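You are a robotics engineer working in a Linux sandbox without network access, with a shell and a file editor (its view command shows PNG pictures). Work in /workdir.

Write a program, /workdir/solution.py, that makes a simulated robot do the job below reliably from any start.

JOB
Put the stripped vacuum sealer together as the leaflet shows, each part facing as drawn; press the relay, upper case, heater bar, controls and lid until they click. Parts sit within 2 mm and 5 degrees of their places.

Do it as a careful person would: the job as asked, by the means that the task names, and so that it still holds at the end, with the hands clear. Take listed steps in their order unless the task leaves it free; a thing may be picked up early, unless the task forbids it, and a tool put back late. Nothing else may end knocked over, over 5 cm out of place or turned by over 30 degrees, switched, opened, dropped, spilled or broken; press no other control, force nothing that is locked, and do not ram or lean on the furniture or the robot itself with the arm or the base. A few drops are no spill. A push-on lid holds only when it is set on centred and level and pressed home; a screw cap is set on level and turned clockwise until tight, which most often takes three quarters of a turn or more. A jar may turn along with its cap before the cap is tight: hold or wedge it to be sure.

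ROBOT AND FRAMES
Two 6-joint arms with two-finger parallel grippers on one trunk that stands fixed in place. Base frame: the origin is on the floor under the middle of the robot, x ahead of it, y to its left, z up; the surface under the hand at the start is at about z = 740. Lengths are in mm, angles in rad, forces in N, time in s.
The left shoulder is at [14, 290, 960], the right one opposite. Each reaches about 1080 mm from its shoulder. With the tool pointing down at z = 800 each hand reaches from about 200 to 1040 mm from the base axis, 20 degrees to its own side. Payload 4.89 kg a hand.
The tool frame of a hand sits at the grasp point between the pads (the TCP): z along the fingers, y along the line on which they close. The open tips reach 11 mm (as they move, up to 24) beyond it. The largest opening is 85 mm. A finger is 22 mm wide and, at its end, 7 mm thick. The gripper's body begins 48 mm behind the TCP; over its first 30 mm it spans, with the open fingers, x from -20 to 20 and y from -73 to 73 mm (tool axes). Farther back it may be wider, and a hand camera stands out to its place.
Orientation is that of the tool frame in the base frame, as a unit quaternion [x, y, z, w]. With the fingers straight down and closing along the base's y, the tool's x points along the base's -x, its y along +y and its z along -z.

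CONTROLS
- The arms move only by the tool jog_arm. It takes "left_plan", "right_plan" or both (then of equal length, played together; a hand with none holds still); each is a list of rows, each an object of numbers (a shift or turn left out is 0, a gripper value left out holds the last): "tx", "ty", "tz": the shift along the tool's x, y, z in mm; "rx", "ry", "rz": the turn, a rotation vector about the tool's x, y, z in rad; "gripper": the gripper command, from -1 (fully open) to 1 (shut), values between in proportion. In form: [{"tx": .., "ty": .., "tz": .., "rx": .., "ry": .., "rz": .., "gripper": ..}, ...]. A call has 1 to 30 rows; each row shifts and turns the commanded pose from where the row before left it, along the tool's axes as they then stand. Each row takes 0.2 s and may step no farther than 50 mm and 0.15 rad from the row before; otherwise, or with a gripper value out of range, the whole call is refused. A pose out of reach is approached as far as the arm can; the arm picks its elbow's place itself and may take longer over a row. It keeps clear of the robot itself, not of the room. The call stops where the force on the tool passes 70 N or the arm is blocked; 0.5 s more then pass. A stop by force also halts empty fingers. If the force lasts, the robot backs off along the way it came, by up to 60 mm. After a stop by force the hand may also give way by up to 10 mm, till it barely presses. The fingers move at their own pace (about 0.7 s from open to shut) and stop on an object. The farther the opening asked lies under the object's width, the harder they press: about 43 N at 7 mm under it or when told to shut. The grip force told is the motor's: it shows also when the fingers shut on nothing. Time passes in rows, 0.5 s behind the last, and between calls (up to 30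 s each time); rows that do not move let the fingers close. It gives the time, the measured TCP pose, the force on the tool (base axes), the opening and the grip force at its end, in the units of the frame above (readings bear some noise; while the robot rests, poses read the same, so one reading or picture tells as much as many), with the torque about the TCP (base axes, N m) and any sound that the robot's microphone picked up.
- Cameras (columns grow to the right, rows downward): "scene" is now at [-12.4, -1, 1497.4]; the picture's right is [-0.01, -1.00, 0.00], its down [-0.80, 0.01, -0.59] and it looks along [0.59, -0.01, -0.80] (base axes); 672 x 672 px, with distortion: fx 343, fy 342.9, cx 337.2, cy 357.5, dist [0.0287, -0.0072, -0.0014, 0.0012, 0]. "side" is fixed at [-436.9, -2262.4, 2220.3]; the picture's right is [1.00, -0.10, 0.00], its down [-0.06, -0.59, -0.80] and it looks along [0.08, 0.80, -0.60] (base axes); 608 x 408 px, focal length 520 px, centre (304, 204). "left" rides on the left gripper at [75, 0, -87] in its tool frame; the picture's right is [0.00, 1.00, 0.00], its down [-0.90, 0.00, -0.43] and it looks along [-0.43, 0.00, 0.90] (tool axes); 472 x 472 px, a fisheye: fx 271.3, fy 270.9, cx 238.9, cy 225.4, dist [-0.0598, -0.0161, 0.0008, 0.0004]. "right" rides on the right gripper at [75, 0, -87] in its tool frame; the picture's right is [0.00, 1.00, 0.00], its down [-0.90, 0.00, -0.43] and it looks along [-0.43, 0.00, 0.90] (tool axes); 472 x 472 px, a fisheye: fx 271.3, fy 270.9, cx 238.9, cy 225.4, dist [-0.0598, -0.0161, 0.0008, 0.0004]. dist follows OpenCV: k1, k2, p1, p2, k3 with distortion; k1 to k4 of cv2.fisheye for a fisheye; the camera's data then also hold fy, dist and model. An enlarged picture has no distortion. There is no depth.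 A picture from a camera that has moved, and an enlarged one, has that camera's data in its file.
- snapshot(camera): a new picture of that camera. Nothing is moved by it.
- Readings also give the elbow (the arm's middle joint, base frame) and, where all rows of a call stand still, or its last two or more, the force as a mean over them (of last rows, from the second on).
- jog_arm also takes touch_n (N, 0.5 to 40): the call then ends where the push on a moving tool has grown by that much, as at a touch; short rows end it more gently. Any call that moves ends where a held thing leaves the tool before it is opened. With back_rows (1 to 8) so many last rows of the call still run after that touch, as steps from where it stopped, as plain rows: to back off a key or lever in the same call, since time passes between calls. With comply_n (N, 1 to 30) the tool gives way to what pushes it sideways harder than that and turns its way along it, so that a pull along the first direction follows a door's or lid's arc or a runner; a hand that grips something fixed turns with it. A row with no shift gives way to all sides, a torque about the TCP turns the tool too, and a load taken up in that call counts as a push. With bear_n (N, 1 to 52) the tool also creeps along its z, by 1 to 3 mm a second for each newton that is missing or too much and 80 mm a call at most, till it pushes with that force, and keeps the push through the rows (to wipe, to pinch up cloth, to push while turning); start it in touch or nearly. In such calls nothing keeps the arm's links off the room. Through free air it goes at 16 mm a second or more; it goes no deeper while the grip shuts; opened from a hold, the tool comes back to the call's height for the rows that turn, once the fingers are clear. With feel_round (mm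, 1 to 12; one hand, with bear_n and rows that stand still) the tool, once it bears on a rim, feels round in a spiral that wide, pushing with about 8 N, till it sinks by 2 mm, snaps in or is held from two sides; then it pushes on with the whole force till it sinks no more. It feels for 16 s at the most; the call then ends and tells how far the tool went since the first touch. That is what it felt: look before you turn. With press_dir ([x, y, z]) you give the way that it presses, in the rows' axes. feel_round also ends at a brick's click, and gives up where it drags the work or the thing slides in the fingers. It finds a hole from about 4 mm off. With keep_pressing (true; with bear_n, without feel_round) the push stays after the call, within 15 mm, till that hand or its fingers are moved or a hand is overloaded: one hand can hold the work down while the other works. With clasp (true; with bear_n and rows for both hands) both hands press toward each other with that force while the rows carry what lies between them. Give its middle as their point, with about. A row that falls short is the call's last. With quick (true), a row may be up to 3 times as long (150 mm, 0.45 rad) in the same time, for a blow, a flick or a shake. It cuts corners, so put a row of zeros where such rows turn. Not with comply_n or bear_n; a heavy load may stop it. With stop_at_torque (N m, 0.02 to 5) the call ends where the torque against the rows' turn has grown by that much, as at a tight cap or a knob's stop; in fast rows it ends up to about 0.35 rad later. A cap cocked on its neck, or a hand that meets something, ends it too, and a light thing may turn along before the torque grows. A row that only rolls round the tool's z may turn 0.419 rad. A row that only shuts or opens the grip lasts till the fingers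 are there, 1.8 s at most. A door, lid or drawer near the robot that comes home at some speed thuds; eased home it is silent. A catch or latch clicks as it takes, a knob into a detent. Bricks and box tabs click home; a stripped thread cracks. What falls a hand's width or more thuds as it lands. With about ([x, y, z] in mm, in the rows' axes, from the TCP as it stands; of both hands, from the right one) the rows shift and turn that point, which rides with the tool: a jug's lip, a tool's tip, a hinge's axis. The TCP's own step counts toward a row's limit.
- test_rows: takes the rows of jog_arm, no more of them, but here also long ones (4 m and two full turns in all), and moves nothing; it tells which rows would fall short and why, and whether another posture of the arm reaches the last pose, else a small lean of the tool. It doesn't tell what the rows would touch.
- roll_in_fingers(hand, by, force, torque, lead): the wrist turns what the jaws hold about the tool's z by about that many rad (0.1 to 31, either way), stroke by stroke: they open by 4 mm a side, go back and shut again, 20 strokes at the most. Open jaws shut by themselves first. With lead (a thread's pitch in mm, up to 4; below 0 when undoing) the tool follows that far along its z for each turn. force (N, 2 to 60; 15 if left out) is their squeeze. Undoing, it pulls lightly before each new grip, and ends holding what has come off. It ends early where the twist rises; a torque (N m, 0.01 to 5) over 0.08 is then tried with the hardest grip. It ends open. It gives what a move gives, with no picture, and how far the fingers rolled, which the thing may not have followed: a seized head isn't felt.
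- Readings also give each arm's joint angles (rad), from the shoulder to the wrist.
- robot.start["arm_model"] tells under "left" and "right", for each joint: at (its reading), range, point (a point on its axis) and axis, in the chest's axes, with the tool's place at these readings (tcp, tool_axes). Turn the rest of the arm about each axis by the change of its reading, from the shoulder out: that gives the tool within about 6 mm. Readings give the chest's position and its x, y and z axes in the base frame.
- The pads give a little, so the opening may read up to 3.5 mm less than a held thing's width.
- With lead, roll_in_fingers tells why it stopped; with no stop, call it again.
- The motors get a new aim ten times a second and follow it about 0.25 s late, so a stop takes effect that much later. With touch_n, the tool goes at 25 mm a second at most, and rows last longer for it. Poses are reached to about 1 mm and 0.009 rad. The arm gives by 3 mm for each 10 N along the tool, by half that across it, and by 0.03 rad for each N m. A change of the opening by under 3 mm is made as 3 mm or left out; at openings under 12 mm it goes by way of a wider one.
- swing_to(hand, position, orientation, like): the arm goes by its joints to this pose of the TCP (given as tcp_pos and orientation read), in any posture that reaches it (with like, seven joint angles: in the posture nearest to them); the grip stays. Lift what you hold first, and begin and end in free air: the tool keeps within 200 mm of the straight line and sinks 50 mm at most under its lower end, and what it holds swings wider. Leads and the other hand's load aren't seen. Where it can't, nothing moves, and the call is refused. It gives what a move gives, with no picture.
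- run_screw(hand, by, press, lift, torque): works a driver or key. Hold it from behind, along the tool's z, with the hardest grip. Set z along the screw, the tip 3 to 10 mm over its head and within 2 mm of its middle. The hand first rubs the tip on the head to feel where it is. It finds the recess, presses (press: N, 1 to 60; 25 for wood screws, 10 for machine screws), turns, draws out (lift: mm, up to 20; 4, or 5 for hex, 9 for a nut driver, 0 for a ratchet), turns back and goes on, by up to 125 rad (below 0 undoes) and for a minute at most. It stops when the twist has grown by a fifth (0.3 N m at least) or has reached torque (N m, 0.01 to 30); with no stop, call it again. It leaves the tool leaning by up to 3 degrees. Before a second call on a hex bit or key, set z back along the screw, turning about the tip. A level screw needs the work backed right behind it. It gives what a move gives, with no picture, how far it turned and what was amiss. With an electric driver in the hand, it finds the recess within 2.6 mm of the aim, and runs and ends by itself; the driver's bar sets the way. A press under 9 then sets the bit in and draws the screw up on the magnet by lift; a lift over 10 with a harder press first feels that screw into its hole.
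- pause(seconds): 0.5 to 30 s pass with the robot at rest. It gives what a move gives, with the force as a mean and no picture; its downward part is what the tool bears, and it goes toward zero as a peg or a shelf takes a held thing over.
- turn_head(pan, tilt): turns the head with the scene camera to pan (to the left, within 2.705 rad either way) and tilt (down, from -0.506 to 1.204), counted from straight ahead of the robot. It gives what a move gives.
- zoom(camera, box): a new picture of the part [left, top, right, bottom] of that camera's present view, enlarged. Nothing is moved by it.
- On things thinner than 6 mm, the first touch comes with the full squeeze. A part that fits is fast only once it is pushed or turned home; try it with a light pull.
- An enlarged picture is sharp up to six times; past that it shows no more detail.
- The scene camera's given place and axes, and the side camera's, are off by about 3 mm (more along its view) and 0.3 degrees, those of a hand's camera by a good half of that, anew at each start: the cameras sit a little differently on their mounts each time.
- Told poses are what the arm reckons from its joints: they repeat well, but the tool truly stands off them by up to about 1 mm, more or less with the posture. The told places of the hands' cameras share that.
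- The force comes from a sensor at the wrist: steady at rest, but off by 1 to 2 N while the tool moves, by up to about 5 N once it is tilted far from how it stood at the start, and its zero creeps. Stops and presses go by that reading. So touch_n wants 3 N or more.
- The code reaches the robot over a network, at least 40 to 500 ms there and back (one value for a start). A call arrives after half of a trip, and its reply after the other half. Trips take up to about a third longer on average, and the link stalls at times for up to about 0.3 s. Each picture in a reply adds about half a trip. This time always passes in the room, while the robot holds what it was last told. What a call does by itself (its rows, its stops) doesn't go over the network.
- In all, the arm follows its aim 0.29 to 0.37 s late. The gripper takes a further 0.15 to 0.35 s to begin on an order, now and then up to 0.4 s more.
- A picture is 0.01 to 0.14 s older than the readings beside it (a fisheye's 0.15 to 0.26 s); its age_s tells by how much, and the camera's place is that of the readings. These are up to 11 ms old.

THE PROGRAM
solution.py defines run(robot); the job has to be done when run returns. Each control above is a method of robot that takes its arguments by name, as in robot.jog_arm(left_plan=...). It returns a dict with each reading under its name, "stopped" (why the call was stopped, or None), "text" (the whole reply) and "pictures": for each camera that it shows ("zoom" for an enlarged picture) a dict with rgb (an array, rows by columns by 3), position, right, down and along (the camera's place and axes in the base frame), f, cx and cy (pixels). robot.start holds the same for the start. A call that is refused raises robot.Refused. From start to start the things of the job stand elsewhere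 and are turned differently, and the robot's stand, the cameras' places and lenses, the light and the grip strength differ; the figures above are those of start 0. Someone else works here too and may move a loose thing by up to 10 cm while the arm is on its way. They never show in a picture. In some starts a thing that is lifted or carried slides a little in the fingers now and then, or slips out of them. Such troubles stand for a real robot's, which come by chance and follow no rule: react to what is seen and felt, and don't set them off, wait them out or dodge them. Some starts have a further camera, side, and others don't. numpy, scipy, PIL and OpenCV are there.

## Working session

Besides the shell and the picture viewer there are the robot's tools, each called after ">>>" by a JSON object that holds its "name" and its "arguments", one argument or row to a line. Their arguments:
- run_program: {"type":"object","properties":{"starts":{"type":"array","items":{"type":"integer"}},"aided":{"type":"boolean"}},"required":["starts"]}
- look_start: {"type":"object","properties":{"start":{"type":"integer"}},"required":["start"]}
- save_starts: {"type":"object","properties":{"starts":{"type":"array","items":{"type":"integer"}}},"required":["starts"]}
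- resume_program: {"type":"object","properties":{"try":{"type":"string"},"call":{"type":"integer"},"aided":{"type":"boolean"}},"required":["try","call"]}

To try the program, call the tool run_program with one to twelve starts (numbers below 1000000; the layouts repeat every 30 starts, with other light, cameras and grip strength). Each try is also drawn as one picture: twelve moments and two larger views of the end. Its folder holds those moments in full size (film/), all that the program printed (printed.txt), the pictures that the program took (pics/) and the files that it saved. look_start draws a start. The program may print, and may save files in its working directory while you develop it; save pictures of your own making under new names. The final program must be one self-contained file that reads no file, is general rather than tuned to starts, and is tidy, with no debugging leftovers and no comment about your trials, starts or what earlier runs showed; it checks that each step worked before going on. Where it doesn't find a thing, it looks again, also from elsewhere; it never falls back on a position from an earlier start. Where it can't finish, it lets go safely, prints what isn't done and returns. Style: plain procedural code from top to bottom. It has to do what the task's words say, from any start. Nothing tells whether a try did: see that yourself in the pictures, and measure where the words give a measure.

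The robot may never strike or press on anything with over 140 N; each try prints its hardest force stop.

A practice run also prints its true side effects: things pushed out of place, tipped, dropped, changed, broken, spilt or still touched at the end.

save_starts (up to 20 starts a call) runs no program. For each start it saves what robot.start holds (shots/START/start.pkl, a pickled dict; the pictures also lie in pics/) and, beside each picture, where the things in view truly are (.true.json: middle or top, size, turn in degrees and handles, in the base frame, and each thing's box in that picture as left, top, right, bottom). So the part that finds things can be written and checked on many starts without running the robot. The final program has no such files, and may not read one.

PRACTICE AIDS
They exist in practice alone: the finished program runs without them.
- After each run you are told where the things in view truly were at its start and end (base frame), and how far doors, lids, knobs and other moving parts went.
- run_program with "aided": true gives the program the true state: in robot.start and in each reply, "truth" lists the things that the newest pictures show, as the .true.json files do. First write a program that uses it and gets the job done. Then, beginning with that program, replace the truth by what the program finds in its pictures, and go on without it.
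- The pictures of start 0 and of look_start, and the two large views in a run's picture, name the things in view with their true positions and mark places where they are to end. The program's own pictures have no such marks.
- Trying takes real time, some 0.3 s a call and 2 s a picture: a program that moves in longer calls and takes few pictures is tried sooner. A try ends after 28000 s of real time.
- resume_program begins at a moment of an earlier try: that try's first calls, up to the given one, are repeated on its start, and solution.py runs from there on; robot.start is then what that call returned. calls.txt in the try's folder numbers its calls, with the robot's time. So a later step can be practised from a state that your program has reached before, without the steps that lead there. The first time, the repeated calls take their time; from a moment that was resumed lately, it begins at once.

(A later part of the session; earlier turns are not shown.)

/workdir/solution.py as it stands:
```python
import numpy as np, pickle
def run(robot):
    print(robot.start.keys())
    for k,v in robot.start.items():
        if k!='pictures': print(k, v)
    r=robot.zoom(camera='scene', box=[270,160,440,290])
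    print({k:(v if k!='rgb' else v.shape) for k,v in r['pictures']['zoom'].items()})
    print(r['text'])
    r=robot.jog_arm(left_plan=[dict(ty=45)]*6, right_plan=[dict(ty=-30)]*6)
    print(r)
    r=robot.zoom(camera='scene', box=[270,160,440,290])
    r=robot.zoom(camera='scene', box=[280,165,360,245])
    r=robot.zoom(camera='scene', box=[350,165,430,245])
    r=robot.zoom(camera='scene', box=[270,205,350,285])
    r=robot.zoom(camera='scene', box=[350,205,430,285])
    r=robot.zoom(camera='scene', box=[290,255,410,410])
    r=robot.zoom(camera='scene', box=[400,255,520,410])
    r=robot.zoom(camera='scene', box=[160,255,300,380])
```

View /workdir/runs/002_start0/pics/003_zoom.png

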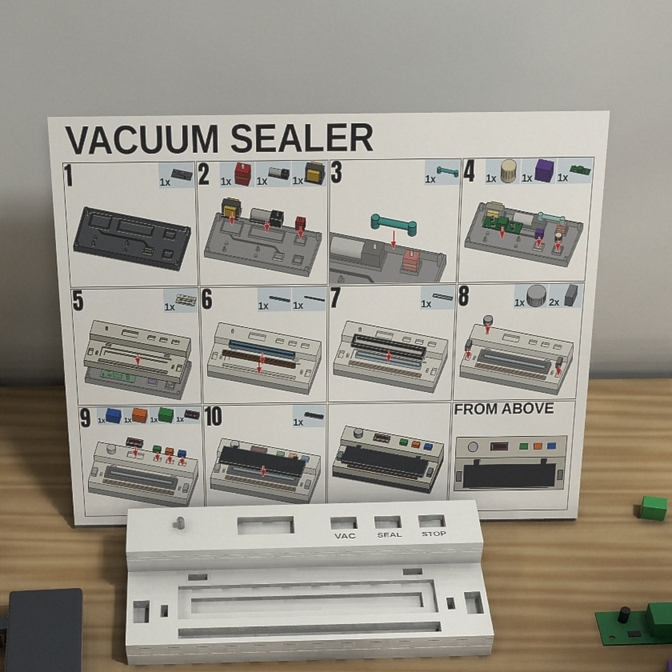

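View /workdir/runs/002_start0/pics/004_zoom.png

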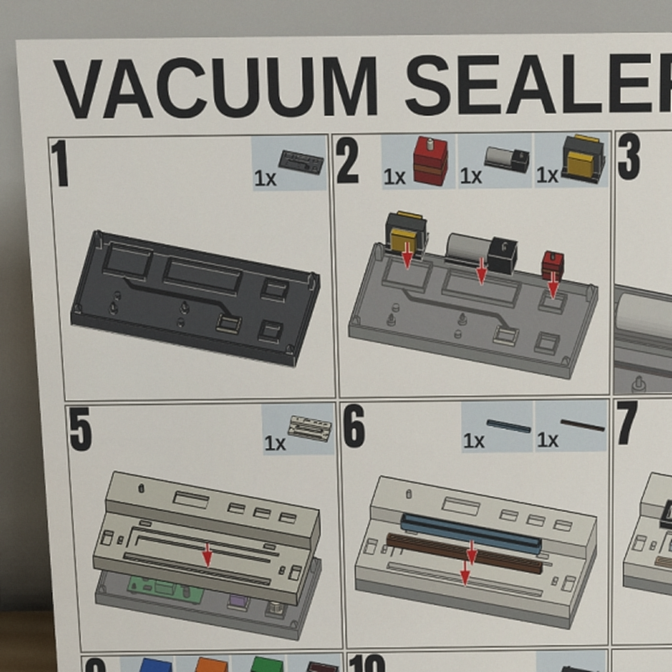

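View /workdir/runs/002_start0/pics/005_zoom.png

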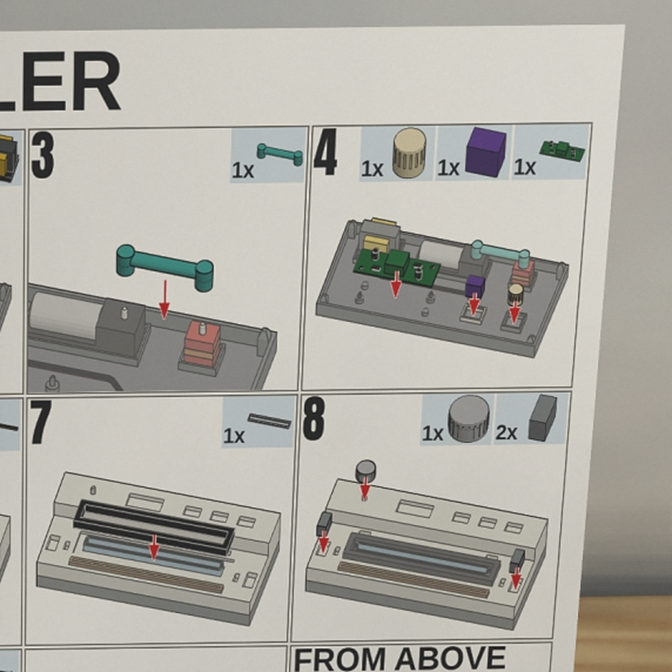

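View /workdir/runs/002_start0/pics/006_zoom.png

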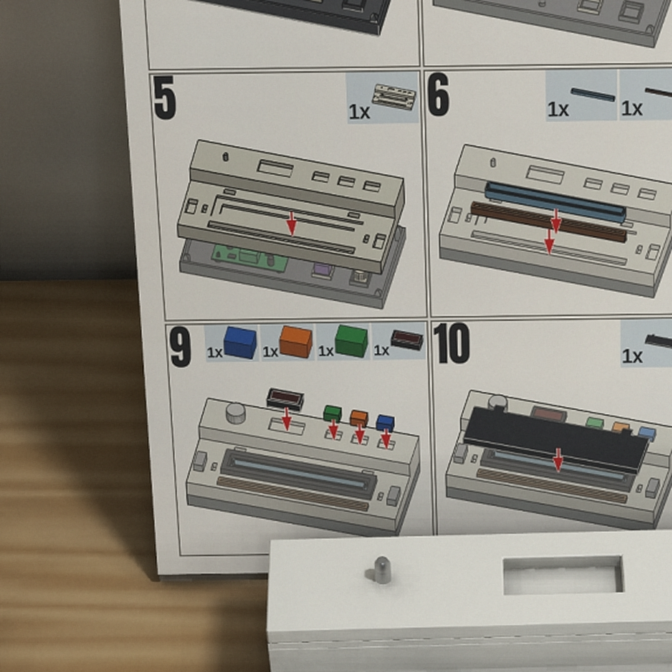

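View /workdir/runs/002_start0/pics/007_zoom.png

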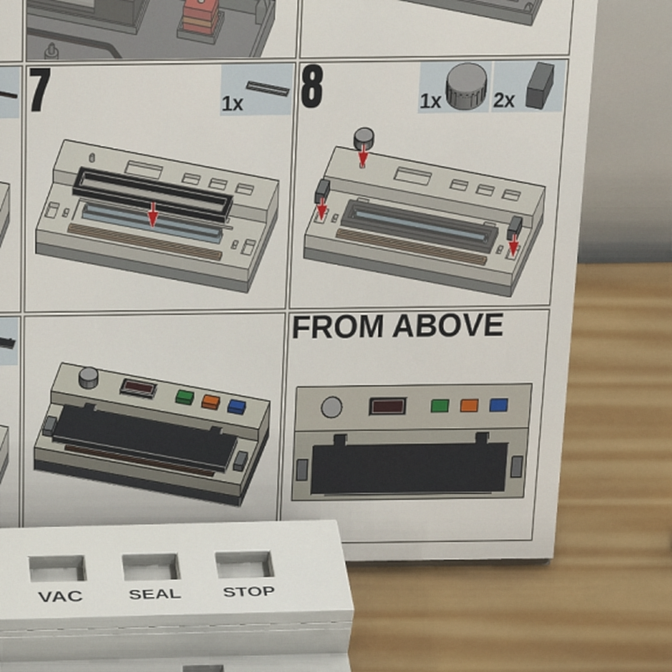

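View /workdir/runs/002_start0/film.png

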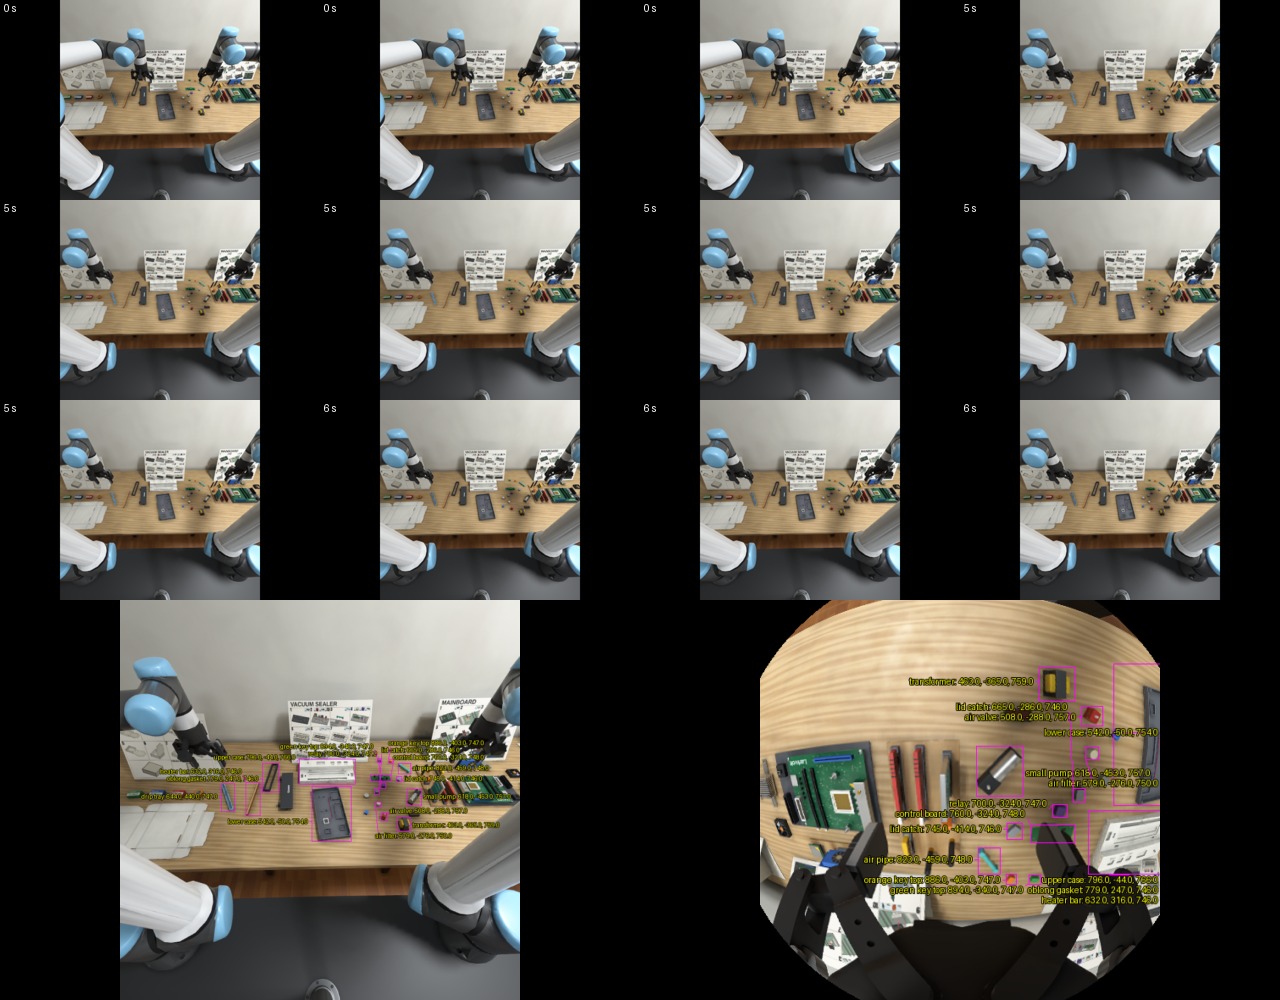

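View /workdir/runs/002_start0/pics/008_zoom.png

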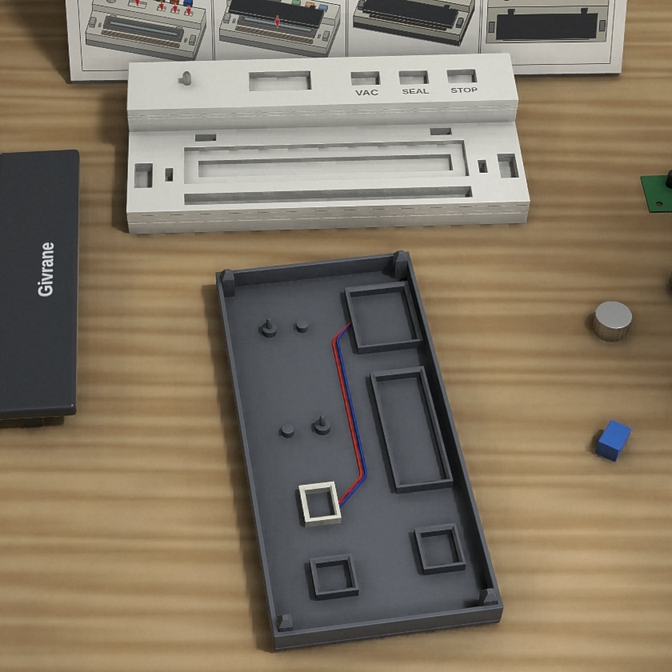

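View /workdir/runs/002_start0/pics/009_zoom.png

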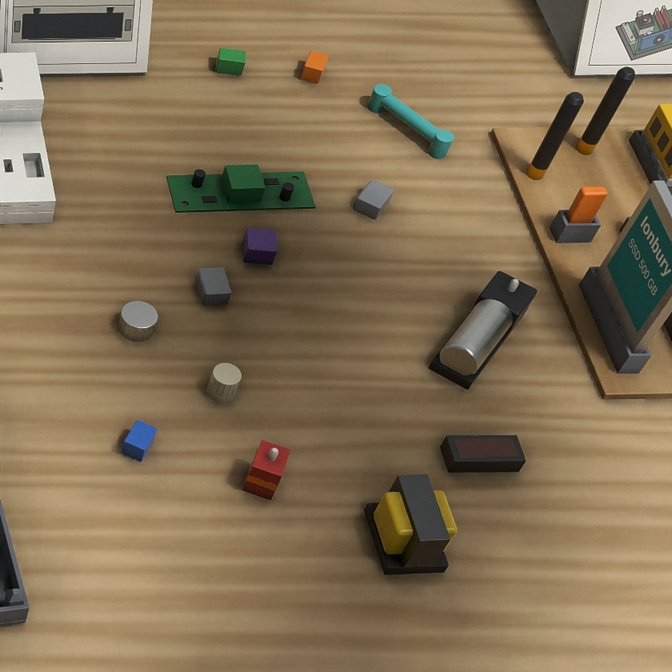

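View /workdir/runs/002_start0/pics/011_zoom.png

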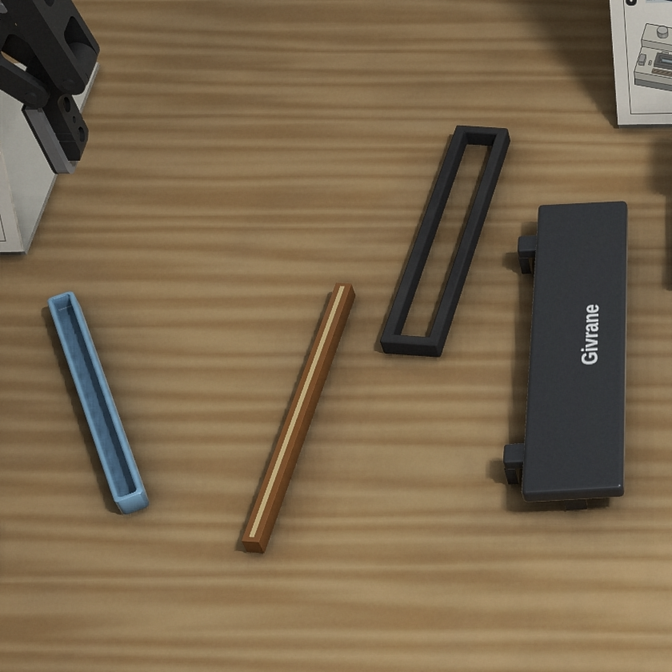

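```bash
cd /workdir; python3 - <<'EOF'
import cv2, numpy as np
ims=[cv2.imread(f'shots/{s}/pics/000_scene.png')[130:480,60:640] for s in range(1,10)]
g=np.vstack([np.hstack(ims[i*3:i*3+3]) for i in range(3)])
cv2.imwrite('pics/all_scene.png',g)
EOF
tail -c +6000 runs/002_start0/printed.txt | head -c 2500
```

```text
, 377.0, 1022.3]\nleft_orientation: [0.0, 1.0, -0.003, 0.0]\nleft_contact_force: [0.6, -0.9, -0.5]\nleft_wrist_torque: [0.16, 0.07, -0.01]\nleft_width: 85.2\nleft_gripper_force: 0.1\nleft_joint angles: [-0.19, 0.0, 0.0, 1.883, 1.883, 1.566, -0.19]\nleft_elbow: [61.0, 412.9, 1385.1]\nright_tcp_pos: [559.7, -516.2, 1022.1]\nright_orientation: [0.0, 1.0, 0.001, 0.0]\nright_contact_force: [1.3, -0.1, 0.0]\nright_wrist_torque: [0.01, 0.2, 0.0]\nright_width: 85.2\nright_gripper_force: 0.1\nright_joint angles: [-0.457, 0.042, 0.0, 1.841, 1.881, 1.569, -0.457]\nright_elbow: [79.1, -421.9, 1385.1]\nleft joints allow a turn about the tool's z of: [2.793, -3.142]\nright joints allow a turn about the tool's z of: [3.491, -2.443]\nchest position: [0.1, -0.0, 960.0]\nchest axes: [[1.0, 0.0, 0.0], [0.0, 1.0, 0.0], [0.0, 0.0, 1.0]]\nhead pan, tilt: [-0.014, 0.935]", 't': 2.5, 'left_tcp_pos': [549.8, 377.0, 1022.3], 'left_orientation': [0.0, 1.0, -0.003, 0.0], 'left_contact_force': [0.6, -0.9, -0.5], 'left_wrist_torque': [0.16, 0.07, -0.01], 'left_width': 85.2, 'left_gripper_force': 0.1, 'left_joint angles': [-0.19, 0.0, 0.0, 1.883, 1.883, 1.566, -0.19], 'left_elbow': [61.0, 412.9, 1385.1], 'right_tcp_pos': [559.7, -516.2, 1022.1], 'right_orientation': [0.0, 1.0, 0.001, 0.0], 'right_contact_force': [1.3, -0.1, 0.0], 'right_wrist_torque': [0.01, 0.2, 0.0], 'right_width': 85.2, 'right_gripper_force': 0.1, 'right_joint angles': [-0.457, 0.042, 0.0, 1.841, 1.881, 1.569, -0.457],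 'right_elbow': [79.1, -421.9, 1385.1], "left joints allow a turn about the tool's z of": [2.793, -3.142], "right joints allow a turn about the tool's z of": [3.491, -2.443], 'chest position': [0.1, -0.0, 960.0], 'chest axes': [[1.0, 0.0, 0.0], [0.0, 1.0, 0.0], [0.0, 0.0, 1.0]], 'head pan, tilt': [-0.014, 0.935], 'truth': [{'name': 'lower case', 'centre': [542.0, -50.0, 754.0], 'size': [280.0, 132.0, 28.0], 'yaw': -173.0, 'tilt': 0, 'foot_top_z': [740.0, 768.0]}, {'name': 'transformer', 'centre': [463.0, -365.0, 759.0], 'size': [46.0, 36.0, 38.0], 'yaw': -179.0, 'tilt': 0, 'foot_top_z': [740.0, 778.0]}, {'name': 'small pump', 'centre': [618.0, -453.0, 757.0], 'size': [84.0, 28.0, 35.0], 'yaw': -41.0, 'tilt': 0, 'foot_top_z': [740.0, 775.0]}, {'name': 'air valve', 'centre': [508.0, -288.0, 757.0], 'size': [22.0, 18.0, 35.0], 'yaw': -26.0, 'tilt': 0, 'foot_top_z': [740.0, 775.0]}, {'name': 'air filter', 'centre': [579.0, -276.0, 750.0], 'size': [18.0, 18.0, 20.0], 'yaw': 5.0, 'tilt': 0, 'foot_top_z': [740
```

View /workdir/pics/all_scene.png

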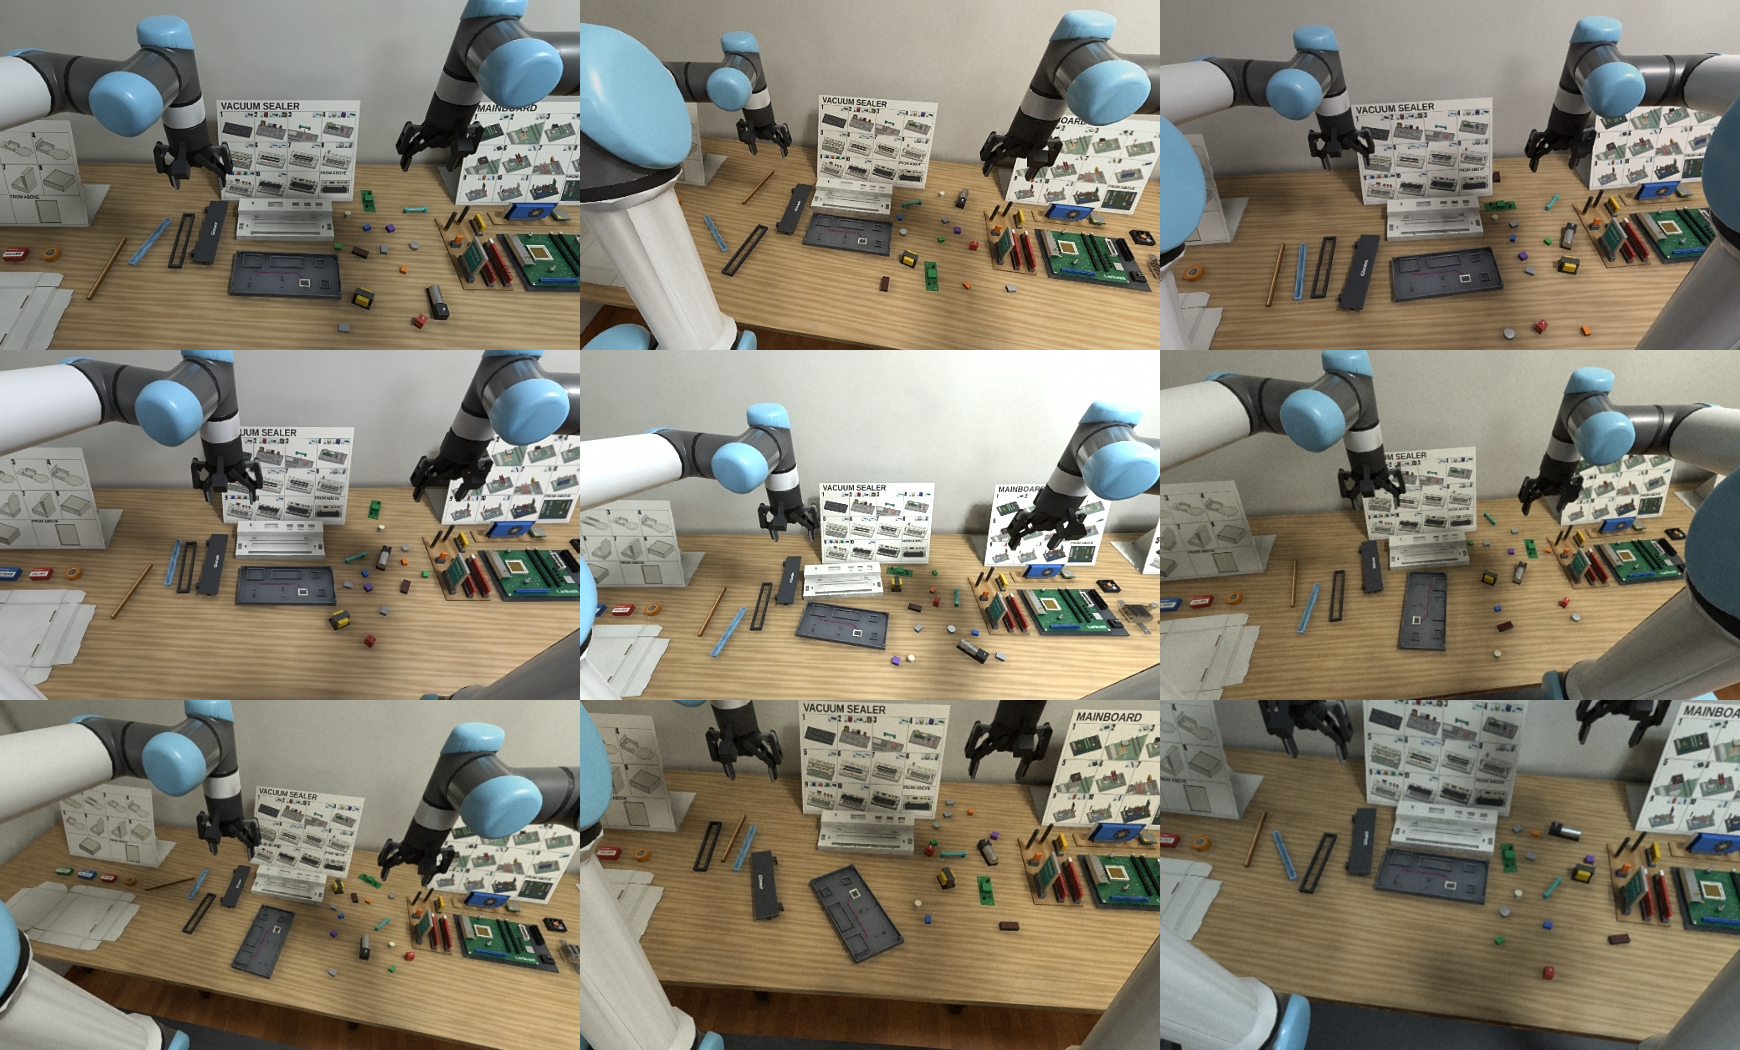

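```bash
cd /workdir; python3 - <<'EOF'
import pickle, numpy as np
from scipy.spatial.transform import Rotation as Ro
np.set_printoptions(precision=3,suppress=True,linewidth=200)
for s in range(10):
    st=pickle.load(open(f'shots/{s}/start.pkl','rb'))
    print(s, list(st['pictures'].keys()), st['head pan, tilt'], st['chest position'], st['left_tcp_pos'], st['right_tcp_pos'])
    p=st['pictures']['scene']; print('   scene',p['position'],p['f'],p['rgb'].shape,p.get('model'))
    for h in ['left','right']:
        p=st['pictures'][h]
        am=st['arm_model'][h]
        R=Ro.from_quat(st[h+'_orientation']).as_matrix()
        print('   ',h,R.T@(p['position']-np.array(st[h+'_tcp_pos'])),R.T@p['along'],R.T@p['right'],p['f'],p['cx'],p['cy'],p['rgb'].shape,p.get('model'))
EOF
```

```text
0 ['scene', 'right', 'left', 'side'] [-0.014, 0.935] [0.1, -0.0, 960.0] [550.5, 106.8, 1022.5] [559.6, -336.4, 1021.7]
   scene [ -12.4   -1.  1497.4] 343.0 (672, 672, 3) radial
    left [ 75.  -1. -89.] [-0.429  0.001  0.903] [ 0.001  1.    -0.001] 271.3 238.9 225.4 (472, 472, 3) fisheye
    right [ 73.8   0.1 -87.9] [-0.429  0.     0.903] [-0.001  1.    -0.001] 271.3 238.9 225.4 (472, 472, 3) fisheye
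1 ['scene', 'right', 'left', 'side'] [0.012, 0.845] [0.0, 0.1, 960.1] [534.7, 168.4, 1037.0] [563.6, -302.8, 1063.7]
   scene [  -7.6    0.9 1504.3] 340.7 (672, 672, 3) radial
    left [ 74.4  -0.4 -88.7] [-0.431 -0.001  0.902] [-0.002  1.    -0.   ] 271.3 238.9 225.4 (472, 472, 3) fisheye
    right [ 74.7   0.4 -87.6] [-0.43  -0.     0.903] [-0.002  1.    -0.   ] 271.3 238.9 225.4 (472, 472, 3) fisheye
2 ['scene', 'right', 'left', 'side'] [0.161, 0.873] [-0.1, 0.1, 960.0] [662.4, 388.0, 979.5] [564.1, -244.0, 1067.7]
   scene [ -10.    12.3 1502.1] 289.3 (672, 672, 3) radial
    left [ 75.178   0.9   -88.85 ] [-0.431 -0.001  0.902] [-0.  1.  0.] 271.3 238.9 225.4 (472, 472, 3) fisheye
    right [ 76.1     0.325 -87.701] [-0.431 -0.     0.902] [-0.001  1.    -0.   ] 271.3 238.9 225.4 (472, 472, 3) fisheye
3 ['scene', 'right', 'left', 'side'] [-0.101, 0.843] [-0.1, -0.2, 959.8] [684.3, 144.0, 982.5] [596.7, -346.6, 1005.5]
   scene [  -7.9   -8.  1504.4] 333.8 (672, 672, 3) radial
    left [ 75.4   0.8 -89. ] [-0.431 -0.     0.902] [-0.  1. -0.] 271.3 238.9 225.4 (472, 472, 3) fisheye
    right [ 76.2    -0.123 -87.7  ] [-0.431 -0.     0.902] [-0.001  1.    -0.   ] 271.3 238.9 225.4 (472, 472, 3) fisheye
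4 ['scene', 'right', 'left', 'side'] [0.007, 0.927] [0.1, 0.0, 960.0] [549.0, 112.3, 1045.5] [561.7, -355.7, 1036.9]
   scene [ -12.     0.5 1498. ] 308.2 (672, 672, 3) radial
    left [ 75.    1.2 -88.6] [-0.43  -0.001  0.903] [0.001 1.    0.001] 271.3 238.9 225.4 (472, 472, 3) fisheye
    right [ 75.8   0.4 -87.8] [-0.43  -0.     0.903] [0. 1. 0.] 271.3 238.9 225.4 (472, 472, 3) fisheye
5 ['scene', 'right', 'left', 'side'] [-0.002, 0.813] [0.1, 0.0, 959.9] [578.2, 165.8, 1045.7] [519.5, -426.6, 1066.2]
   scene [  -6.    -0.2 1506.7] 276.3 (672, 672, 3) radial
    left [ 74.2   0.  -88.7] [-0.43   0.     0.903] [-0.001  1.    -0.   ] 271.3 238.9 225.4 (472, 472, 3) fisheye
    right [ 74.824   0.85  -87.35 ] [-0.431  0.001  0.902] [-0.001  1.    -0.001] 271.3 238.9 225.4 (472, 472, 3) fisheye
6 ['scene', 'right', 'left', 'side'] [-0.117, 0.906] [0.1, 0.0, 959.9] [555.6, 72.2, 1073.9] [542.6, -355.3, 1030.9]
   scene [ -11.4   -8.7 1499.5] 279.3 (672, 672, 3) radial
    left [ 74.9   0.6 -88.4] [-0.429  0.001  0.903] [-0.     1.    -0.002] 271.3 238.9 225.4 (472, 472, 3) fisheye
    right [ 75.925  -0.175 -87.752] [-0.428  0.003  0.904] [ 0.     1.    -0.003] 271.3 238.9 225.4 (472, 472, 3) fisheye
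7 ['scene', 'right', 'left', 'side'] [0.208, 0.902] [-0.1, 0.1, 960.0] [504.8, 243.9, 1089.9] [531.1, -178.9, 1059.9]
   scene [ -12.3   15.6 1499.8] 266.4 (672, 672, 3) radial
    left [ 75.1   1.1 -88.6] [-0.431 -0.002  0.902] [-0.     1.     0.002] 271.3 238.9 225.4 (472, 472, 3) fisheye
    right [ 76.025   0.4   -87.752] [-0.431 -0.001  0.902] [0.    1.    0.001] 271.3 238.9 225.4 (472, 472, 3) fisheye
8 ['scene', 'right', 'left', 'side'] [0.072, 1.004] [0.1, -0.0, 959.9] [670.1, 288.2, 1018.7] [661.7, -232.2, 1051.8]
   scene [ -16.7    5.  1492.5] 345.9 (672, 672, 3) radial
    left [ 74.9   1.  -88.8] [-0.43   0.001  0.903] [ 0.     1.    -0.001] 271.3 238.9 225.4 (472, 472, 3) fisheye
    right [ 75.8   0.6 -88. ] [-0.43   0.001  0.903] [ 0.     1.    -0.001] 271.3 238.9 225.4 (472, 472, 3) fisheye
9 ['scene', 'right', 'left', 'side'] [0.127, 1.051] [-0.1, 0.1, 960.0] [551.5, 304.2, 1067.5] [668.2, -233.3, 1064.8]
   scene [ -20.1    8.4 1489.3] 351.0 (672, 672, 3) radial
    left [ 74.9   0.7 -88.9] [-0.431 -0.     0.902] [0.002 1.    0.001] 271.3 238.9 225.4 (472, 472, 3) fisheye
    right [ 76.    0.3 -88. ] [-0.431 -0.     0.902] [0.002 1.    0.001] 271.3 238.9 225.4 (472, 472, 3) fisheye
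```

```bash
mkdir -p /workdir/dev && cd /workdir && cat > dev/xlib.py <<'EOF'
import numpy as np, cv2, pickle, time
from scipy.spatial.transform import Rotation as Ro
np.set_printoptions(precision=2, suppress=True, linewidth=200)
S={}
LOG=[]
def upd(r):
    for k,v in r.items():
        if k not in('pictures',): S[k]=v
    return r
def pose(h):
    return np.array(S[h+'_tcp_pos'],float), Ro.from_quat(S[h+'_orientation']).as_matrix()
def Rz(a): return Ro.from_rotvec([0,0,a]).as_matrix()
def Ry(a): return Ro.from_rotvec([0,a,0]).as_matrix()
def Rx(a): return Ro.from_rotvec([a,0,0]).as_matrix()
DOWN=np.diag([-1.,1,-1])
def down(yaw,tilt=0): return Rz(np.radians(yaw))@DOWN@Ry(np.radians(tilt))
def rows_to(p0,R0,p1,R1,step=45,turn=0.14,n=None,g=None):
    rv=Ro.from_matrix(R0.T@R1).as_rotvec()
    if n is None: n=int(max(1,np.ceil(np.linalg.norm(p1-p0)/step),np.ceil(np.linalg.norm(rv)/turn)))
    rows=[];R=R0
    for i in range(n):
        t=R.T@(p1-p0)/n
        row=dict(tx=t[0],ty=t[1],tz=t[2],rx=rv[0]/n,ry=rv[1]/n,rz=rv[2]/n)
        row={k:float(v) for k,v in row.items()}
        if g is not None: row['gripper']=float(g)
        rows.append(row); R=R@Ro.from_rotvec(rv/n).as_matrix()
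    return rows
def move(robot,h,p,R=None,g=None,**kw):
    p0,R0=pose(h); p=np.array(p,float)
    if R is None: R=R0
    k2={k:kw.pop(k) for k in ('step','turn','n') if k in kw}
    rows=rows_to(p0,R0,p,R,g=g,**k2)
    for i in range(0,len(rows),30):
        r=upd(robot.jog_arm(**{h+'_plan':rows[i:i+30]},**kw))
    p1,R1=pose(h)
    print('move',h,p,'err',p1-p,np.degrees(Ro.from_matrix(R1@R.T).as_rotvec()),'F',S[h+'_contact_force'],'w',S[h+'_width'],S[h+'_gripper_force'],'stop',r['stopped'],'t',S['t'])
    return r
def grip(robot,h,g):
    r=upd(robot.jog_arm(**{h+'_plan':[dict(gripper=float(g))]}))
    print('grip',h,g,'w',S[h+'_width'],S[h+'_gripper_force'],'t',S['t'])
    return r
def fish(h,P):
    p,R=pose(h)
    q=R.T@(np.atleast_2d(P)-p).T-np.array([[75],[0],[-88.]])
    c=np.array([[0,1,0],[-.903,0,-.43],[-.43,0,.903]])@q
    r=np.hypot(c[0],c[1]); th=np.arctan2(r,c[2])
    d=th*(1-.0598*th**2-.0161*th**4+.0008*th**6+.0004*th**8)
    return np.stack([238.9+271.3*d*c[0]/np.maximum(r,1e-9),225.4+270.9*d*c[1]/np.maximum(r,1e-9)],1)
def zoom_at(robot,h,P,rad,tag=''):
    P=np.array(P,float)
    pts=P+rad*np.array([[1,0,0],[-1,0,0],[0,1,0],[0,-1,0],[0,0,1],[0,0,-1]])
    u=fish(h,pts); c=fish(h,P)[0]; s=min(235,max(39.5,np.abs(u-c).max()))
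    c=np.clip(c,s,472-s)
    return zoom(robot,h,[c[0]-s,c[1]-s,c[0]+s,c[1]+s],tag)
def zoom(robot,h,box,tag=''):
    r=robot.zoom(camera=h,box=[int(round(x)) for x in box])
    pic=dict(r['pictures']['zoom']); pic['tag']=tag; pic['box']=box; pic['hand']=h
    if h!='scene': pic['tcp'],pic['R']=pose(h); pic['width']=S[h+'_width']; pic['joints']=S[h+'_joint angles']
    pic['truth']=r.get('truth')
    LOG.append(pic)
    return pic
def save(): pickle.dump(LOG,open('log.pkl','wb'))
EOF
cat > dev/e1.py <<'EOF'
def run(robot):
    upd(robot.start)
    import os
    print(os.getcwd(), os.listdir('.'), os.path.exists('/workdir/dev'))
    h='right'
    t0=time.time()
    move(robot,h,[400,-260,860],down(20))
    for i in range(3): move(robot,h,[400,-260,860],down(20))
    for d in (0.3,0.6,0.9,0.6,0.3,0): move(robot,h,[400+d,-260,860],down(20))
    print('real',time.time()-t0)
    r=robot.snapshot(camera=h); print(r['text'], r.keys(), {k:v for k,v in r['pictures'][h].items() if k!='rgb'})
    for g in (-1,-0.5,0,0.5,0.75,1):
        grip(robot,h,g)
        move(robot,h,[400,-260,790],down(0))
        r=move(robot,h,[400,-260,745],down(0),touch_n=4,step=3)
        if g==-1: print(r['text'])
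        r=upd(robot.pause(seconds=0.5)); print(pose(h)[0],S[h+'_contact_force'])
        move(robot,h,[400,-260,800],down(0))
        pic=zoom(robot,h,[60,116,416,472],f'fing{g}')
        print({k:v for k,v in pic.items() if k not in('rgb','truth')})
        if g>=0.5: pic=zoom(robot,h,[160,200,320,360],f'fingz{g}')
    print('real',time.time()-t0)
    save()
EOF
cat dev/xlib.py dev/e1.py > solution.py
```

```text
(no output)
```

>>> {"name": "run_program", "arguments": {
  "starts": [0],
  "aided": true
}}

```text
start 0: the program ran to its end; ended at 67 s after 50 calls; force stops 0; side effects: none; picture: runs/003_start0/film.png
truly, at the start (base frame, mm): lower case middle [542.0, -50.0, 754.0], turned -173.0 degrees; transformer middle [463.0, -365.0, 759.0], turned -179.0 degrees; small pump middle [618.0, -453.0, 757.0], turned -41.0 degrees; air valve middle [508.0, -288.0, 757.0], turned -26.0 degrees; air filter middle [579.0, -276.0, 750.0], turned 5.0 degrees; air pipe middle [823.0, -459.0, 748.0], turned 33.0 degrees; control board middle [760.0, -324.0, 748.0], turned -89.0 degrees; drip tray middle [644.0, 440.0, 747.0], turned 27.0 degrees; oblong gasket middle [779.0, 247.0, 746.0], turned 173.0 degrees; relay middle [700.0, -324.0, 747.0], turned 82.0 degrees; upper case middle [796.0, -44.0, 766.0], turned -89.0 degrees; heater bar middle [632.0, 316.0, 746.0], turned -6.0 degrees; lid catch middle [665.0, -286.0, 746.0], turned 93.0 degrees; lid catch middle [745.0, -414.0, 746.0], turned 51.0 degrees; green key top middle [894.0, -340.0, 747.0], turned 78.0 degrees; orange key top middle [886.0, -403.0, 747.0], turned 154.0 degrees
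truly, at the end (base frame, mm): lower case middle [542.0, -50.0, 754.0], turned -173.0 degrees; transformer middle [463.0, -365.0, 759.0], turned -179.0 degrees; small pump middle [618.0, -453.0, 757.0], turned -41.0 degrees; air valve middle [508.0, -288.0, 757.0], turned -26.0 degrees; air filter middle [579.0, -276.0, 750.0], turned 5.0 degrees; air pipe middle [823.0, -459.0, 748.0], turned 33.0 degrees; control board middle [760.0, -324.0, 748.0], turned -89.0 degrees; drip tray middle [644.0, 440.0, 747.0], turned 27.0 degrees; oblong gasket middle [779.0, 247.0, 746.0], turned 173.0 degrees; relay middle [700.0, -324.0, 747.0], turned 82.0 degrees; upper case middle [796.0, -44.0, 766.0], turned -89.0 degrees; heater bar middle [632.0, 316.0, 746.0], turned -6.0 degrees; lid catch middle [665.0, -286.0, 746.0], turned 93.0 degrees; lid catch middle [745.0, -414.0, 746.0], turned 51.0 degrees; green key top middle [894.0, -340.0, 747.0], turned 78.0 degrees; orange key top middle [886.0, -403.0, 747.0], turned 154.0 degrees
0.9 , -0.  ,  0.43]), 'along': array([ 0.43, -0.  , -0.9 ]), 'f': 110.0, 'cx': 235.8, 'cy': 235.8, 'age_s': 0.177, 'tag': 'fing0.5', 'box': [60, 116, 416, 472], 'hand': 'right', 'tcp': array([ 399.8, -260.4,  800.1]), 'R': array([[-1.,  0.,  0.],
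       [ 0.,  1.,  0.],
       [-0.,  0., -1.]]), 'width': 21.1, 'joints': [0.073, 0.129, 0.0, 2.491, 2.621, 1.571, 0.077]}
grip right 0.75 w 10.5 0.1 t 51.0
move right [ 400. -260.  790.] err [ 0.1  0.5 -0.1] [ 0.    0.   -0.23] F [0.9, -0.2, 0.1] w 10.5 0.0 stop None t 52.1
move right [ 400. -260.  745.] err [ 0.1  0.4 19.3] [0.   0.   0.34] F [1.5, 0.1, 0.1] w 10.5 0.1 stop stopped in row 11 (right hand): the force on the tool changed by as much as was asked; the commanded pose now lies on the row's line, as far along as the tool got t 55.1
[ 400.  -259.6  764.3] [1.1, 0.2, 0.1]
move right [ 400. -260.  800.] err [ 0.  -0.2 -0.5] [ 0.11  0.   -0.23] F [0.4, -0.1, -0.5] w 10.5 0.2 stop None t 57.5
{'position': array([ 325.8, -260.2,  887.6]), 'right': array([0., 1., 0.]), 'down': array([ 0.9 , -0.  ,  0.43]), 'along': array([ 0.43, -0.  , -0.9 ]), 'f': 110.0, 'cx': 235.8, 'cy': 235.8, 'age_s': 0.191, 'tag': 'fing0.75', 'box': [60, 116, 416, 472], 'hand': 'right', 'tcp': array([ 400. , -260.2,  799.5]), 'R': array([[-1.,  0.,  0.],
       [ 0.,  1.,  0.],
       [ 0.,  0., -1.]]), 'width': 10.5, 'joints': [0.075, 0.131, 0.0, 2.489, 2.62, 1.569, 0.077]}
grip right 1 w 0.0 32.1 t 59.8
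move right [ 400. -260.  790.] err [0.3 0.  0.3] [0.   0.11 0.34] F [1.2, 0.0, -0.4] w 0.0 31.6 stop None t 61.0
move right [ 400. -260.  745.] err [ 0.5  0.2 18.9] [0.   0.11 0.34] F [1.4, 0.5, 1.1] w 0.0 31.8 stop stopped in row 12 (right hand): the force on the tool changed by as much as was asked; the commanded pose now lies on the row's line, as far along as the tool got t 64.1
[ 400.4 -259.8  763.9] [0.6, -0.2, 0.4]
move right [ 400. -260.  800.] err [-0.9 -0.2 -0.3] [ 0.   -0.34 -0.34] F [0.8, 0.0, 0.0] w 0.0 31.8 stop None t 66.5
{'position': array([ 324.9, -260. ,  887.1]), 'right': array([0.01, 1.  , 0.  ]), 'down': array([ 0.9 , -0.01,  0.44]), 'along': array([ 0.44, -0.  , -0.9 ]), 'f': 110.0, 'cx': 235.8, 'cy': 235.8, 'age_s': 0.191, 'tag': 'fing1', 'box': [60, 116, 416, 472], 'hand': 'right', 'tcp': array([ 399.1, -260.2,  799.7]), 'R': array([[-1.  ,  0.01,  0.01],
       [ 0.01,  1.  , -0.  ],
       [-0.01,  0.  , -1.  ]]), 'width': 0.0, 'joints': [0.075, 0.129, 0.0, 2.494, 2.63, 1.571, 0.08]}
real 24.412503242492676
```

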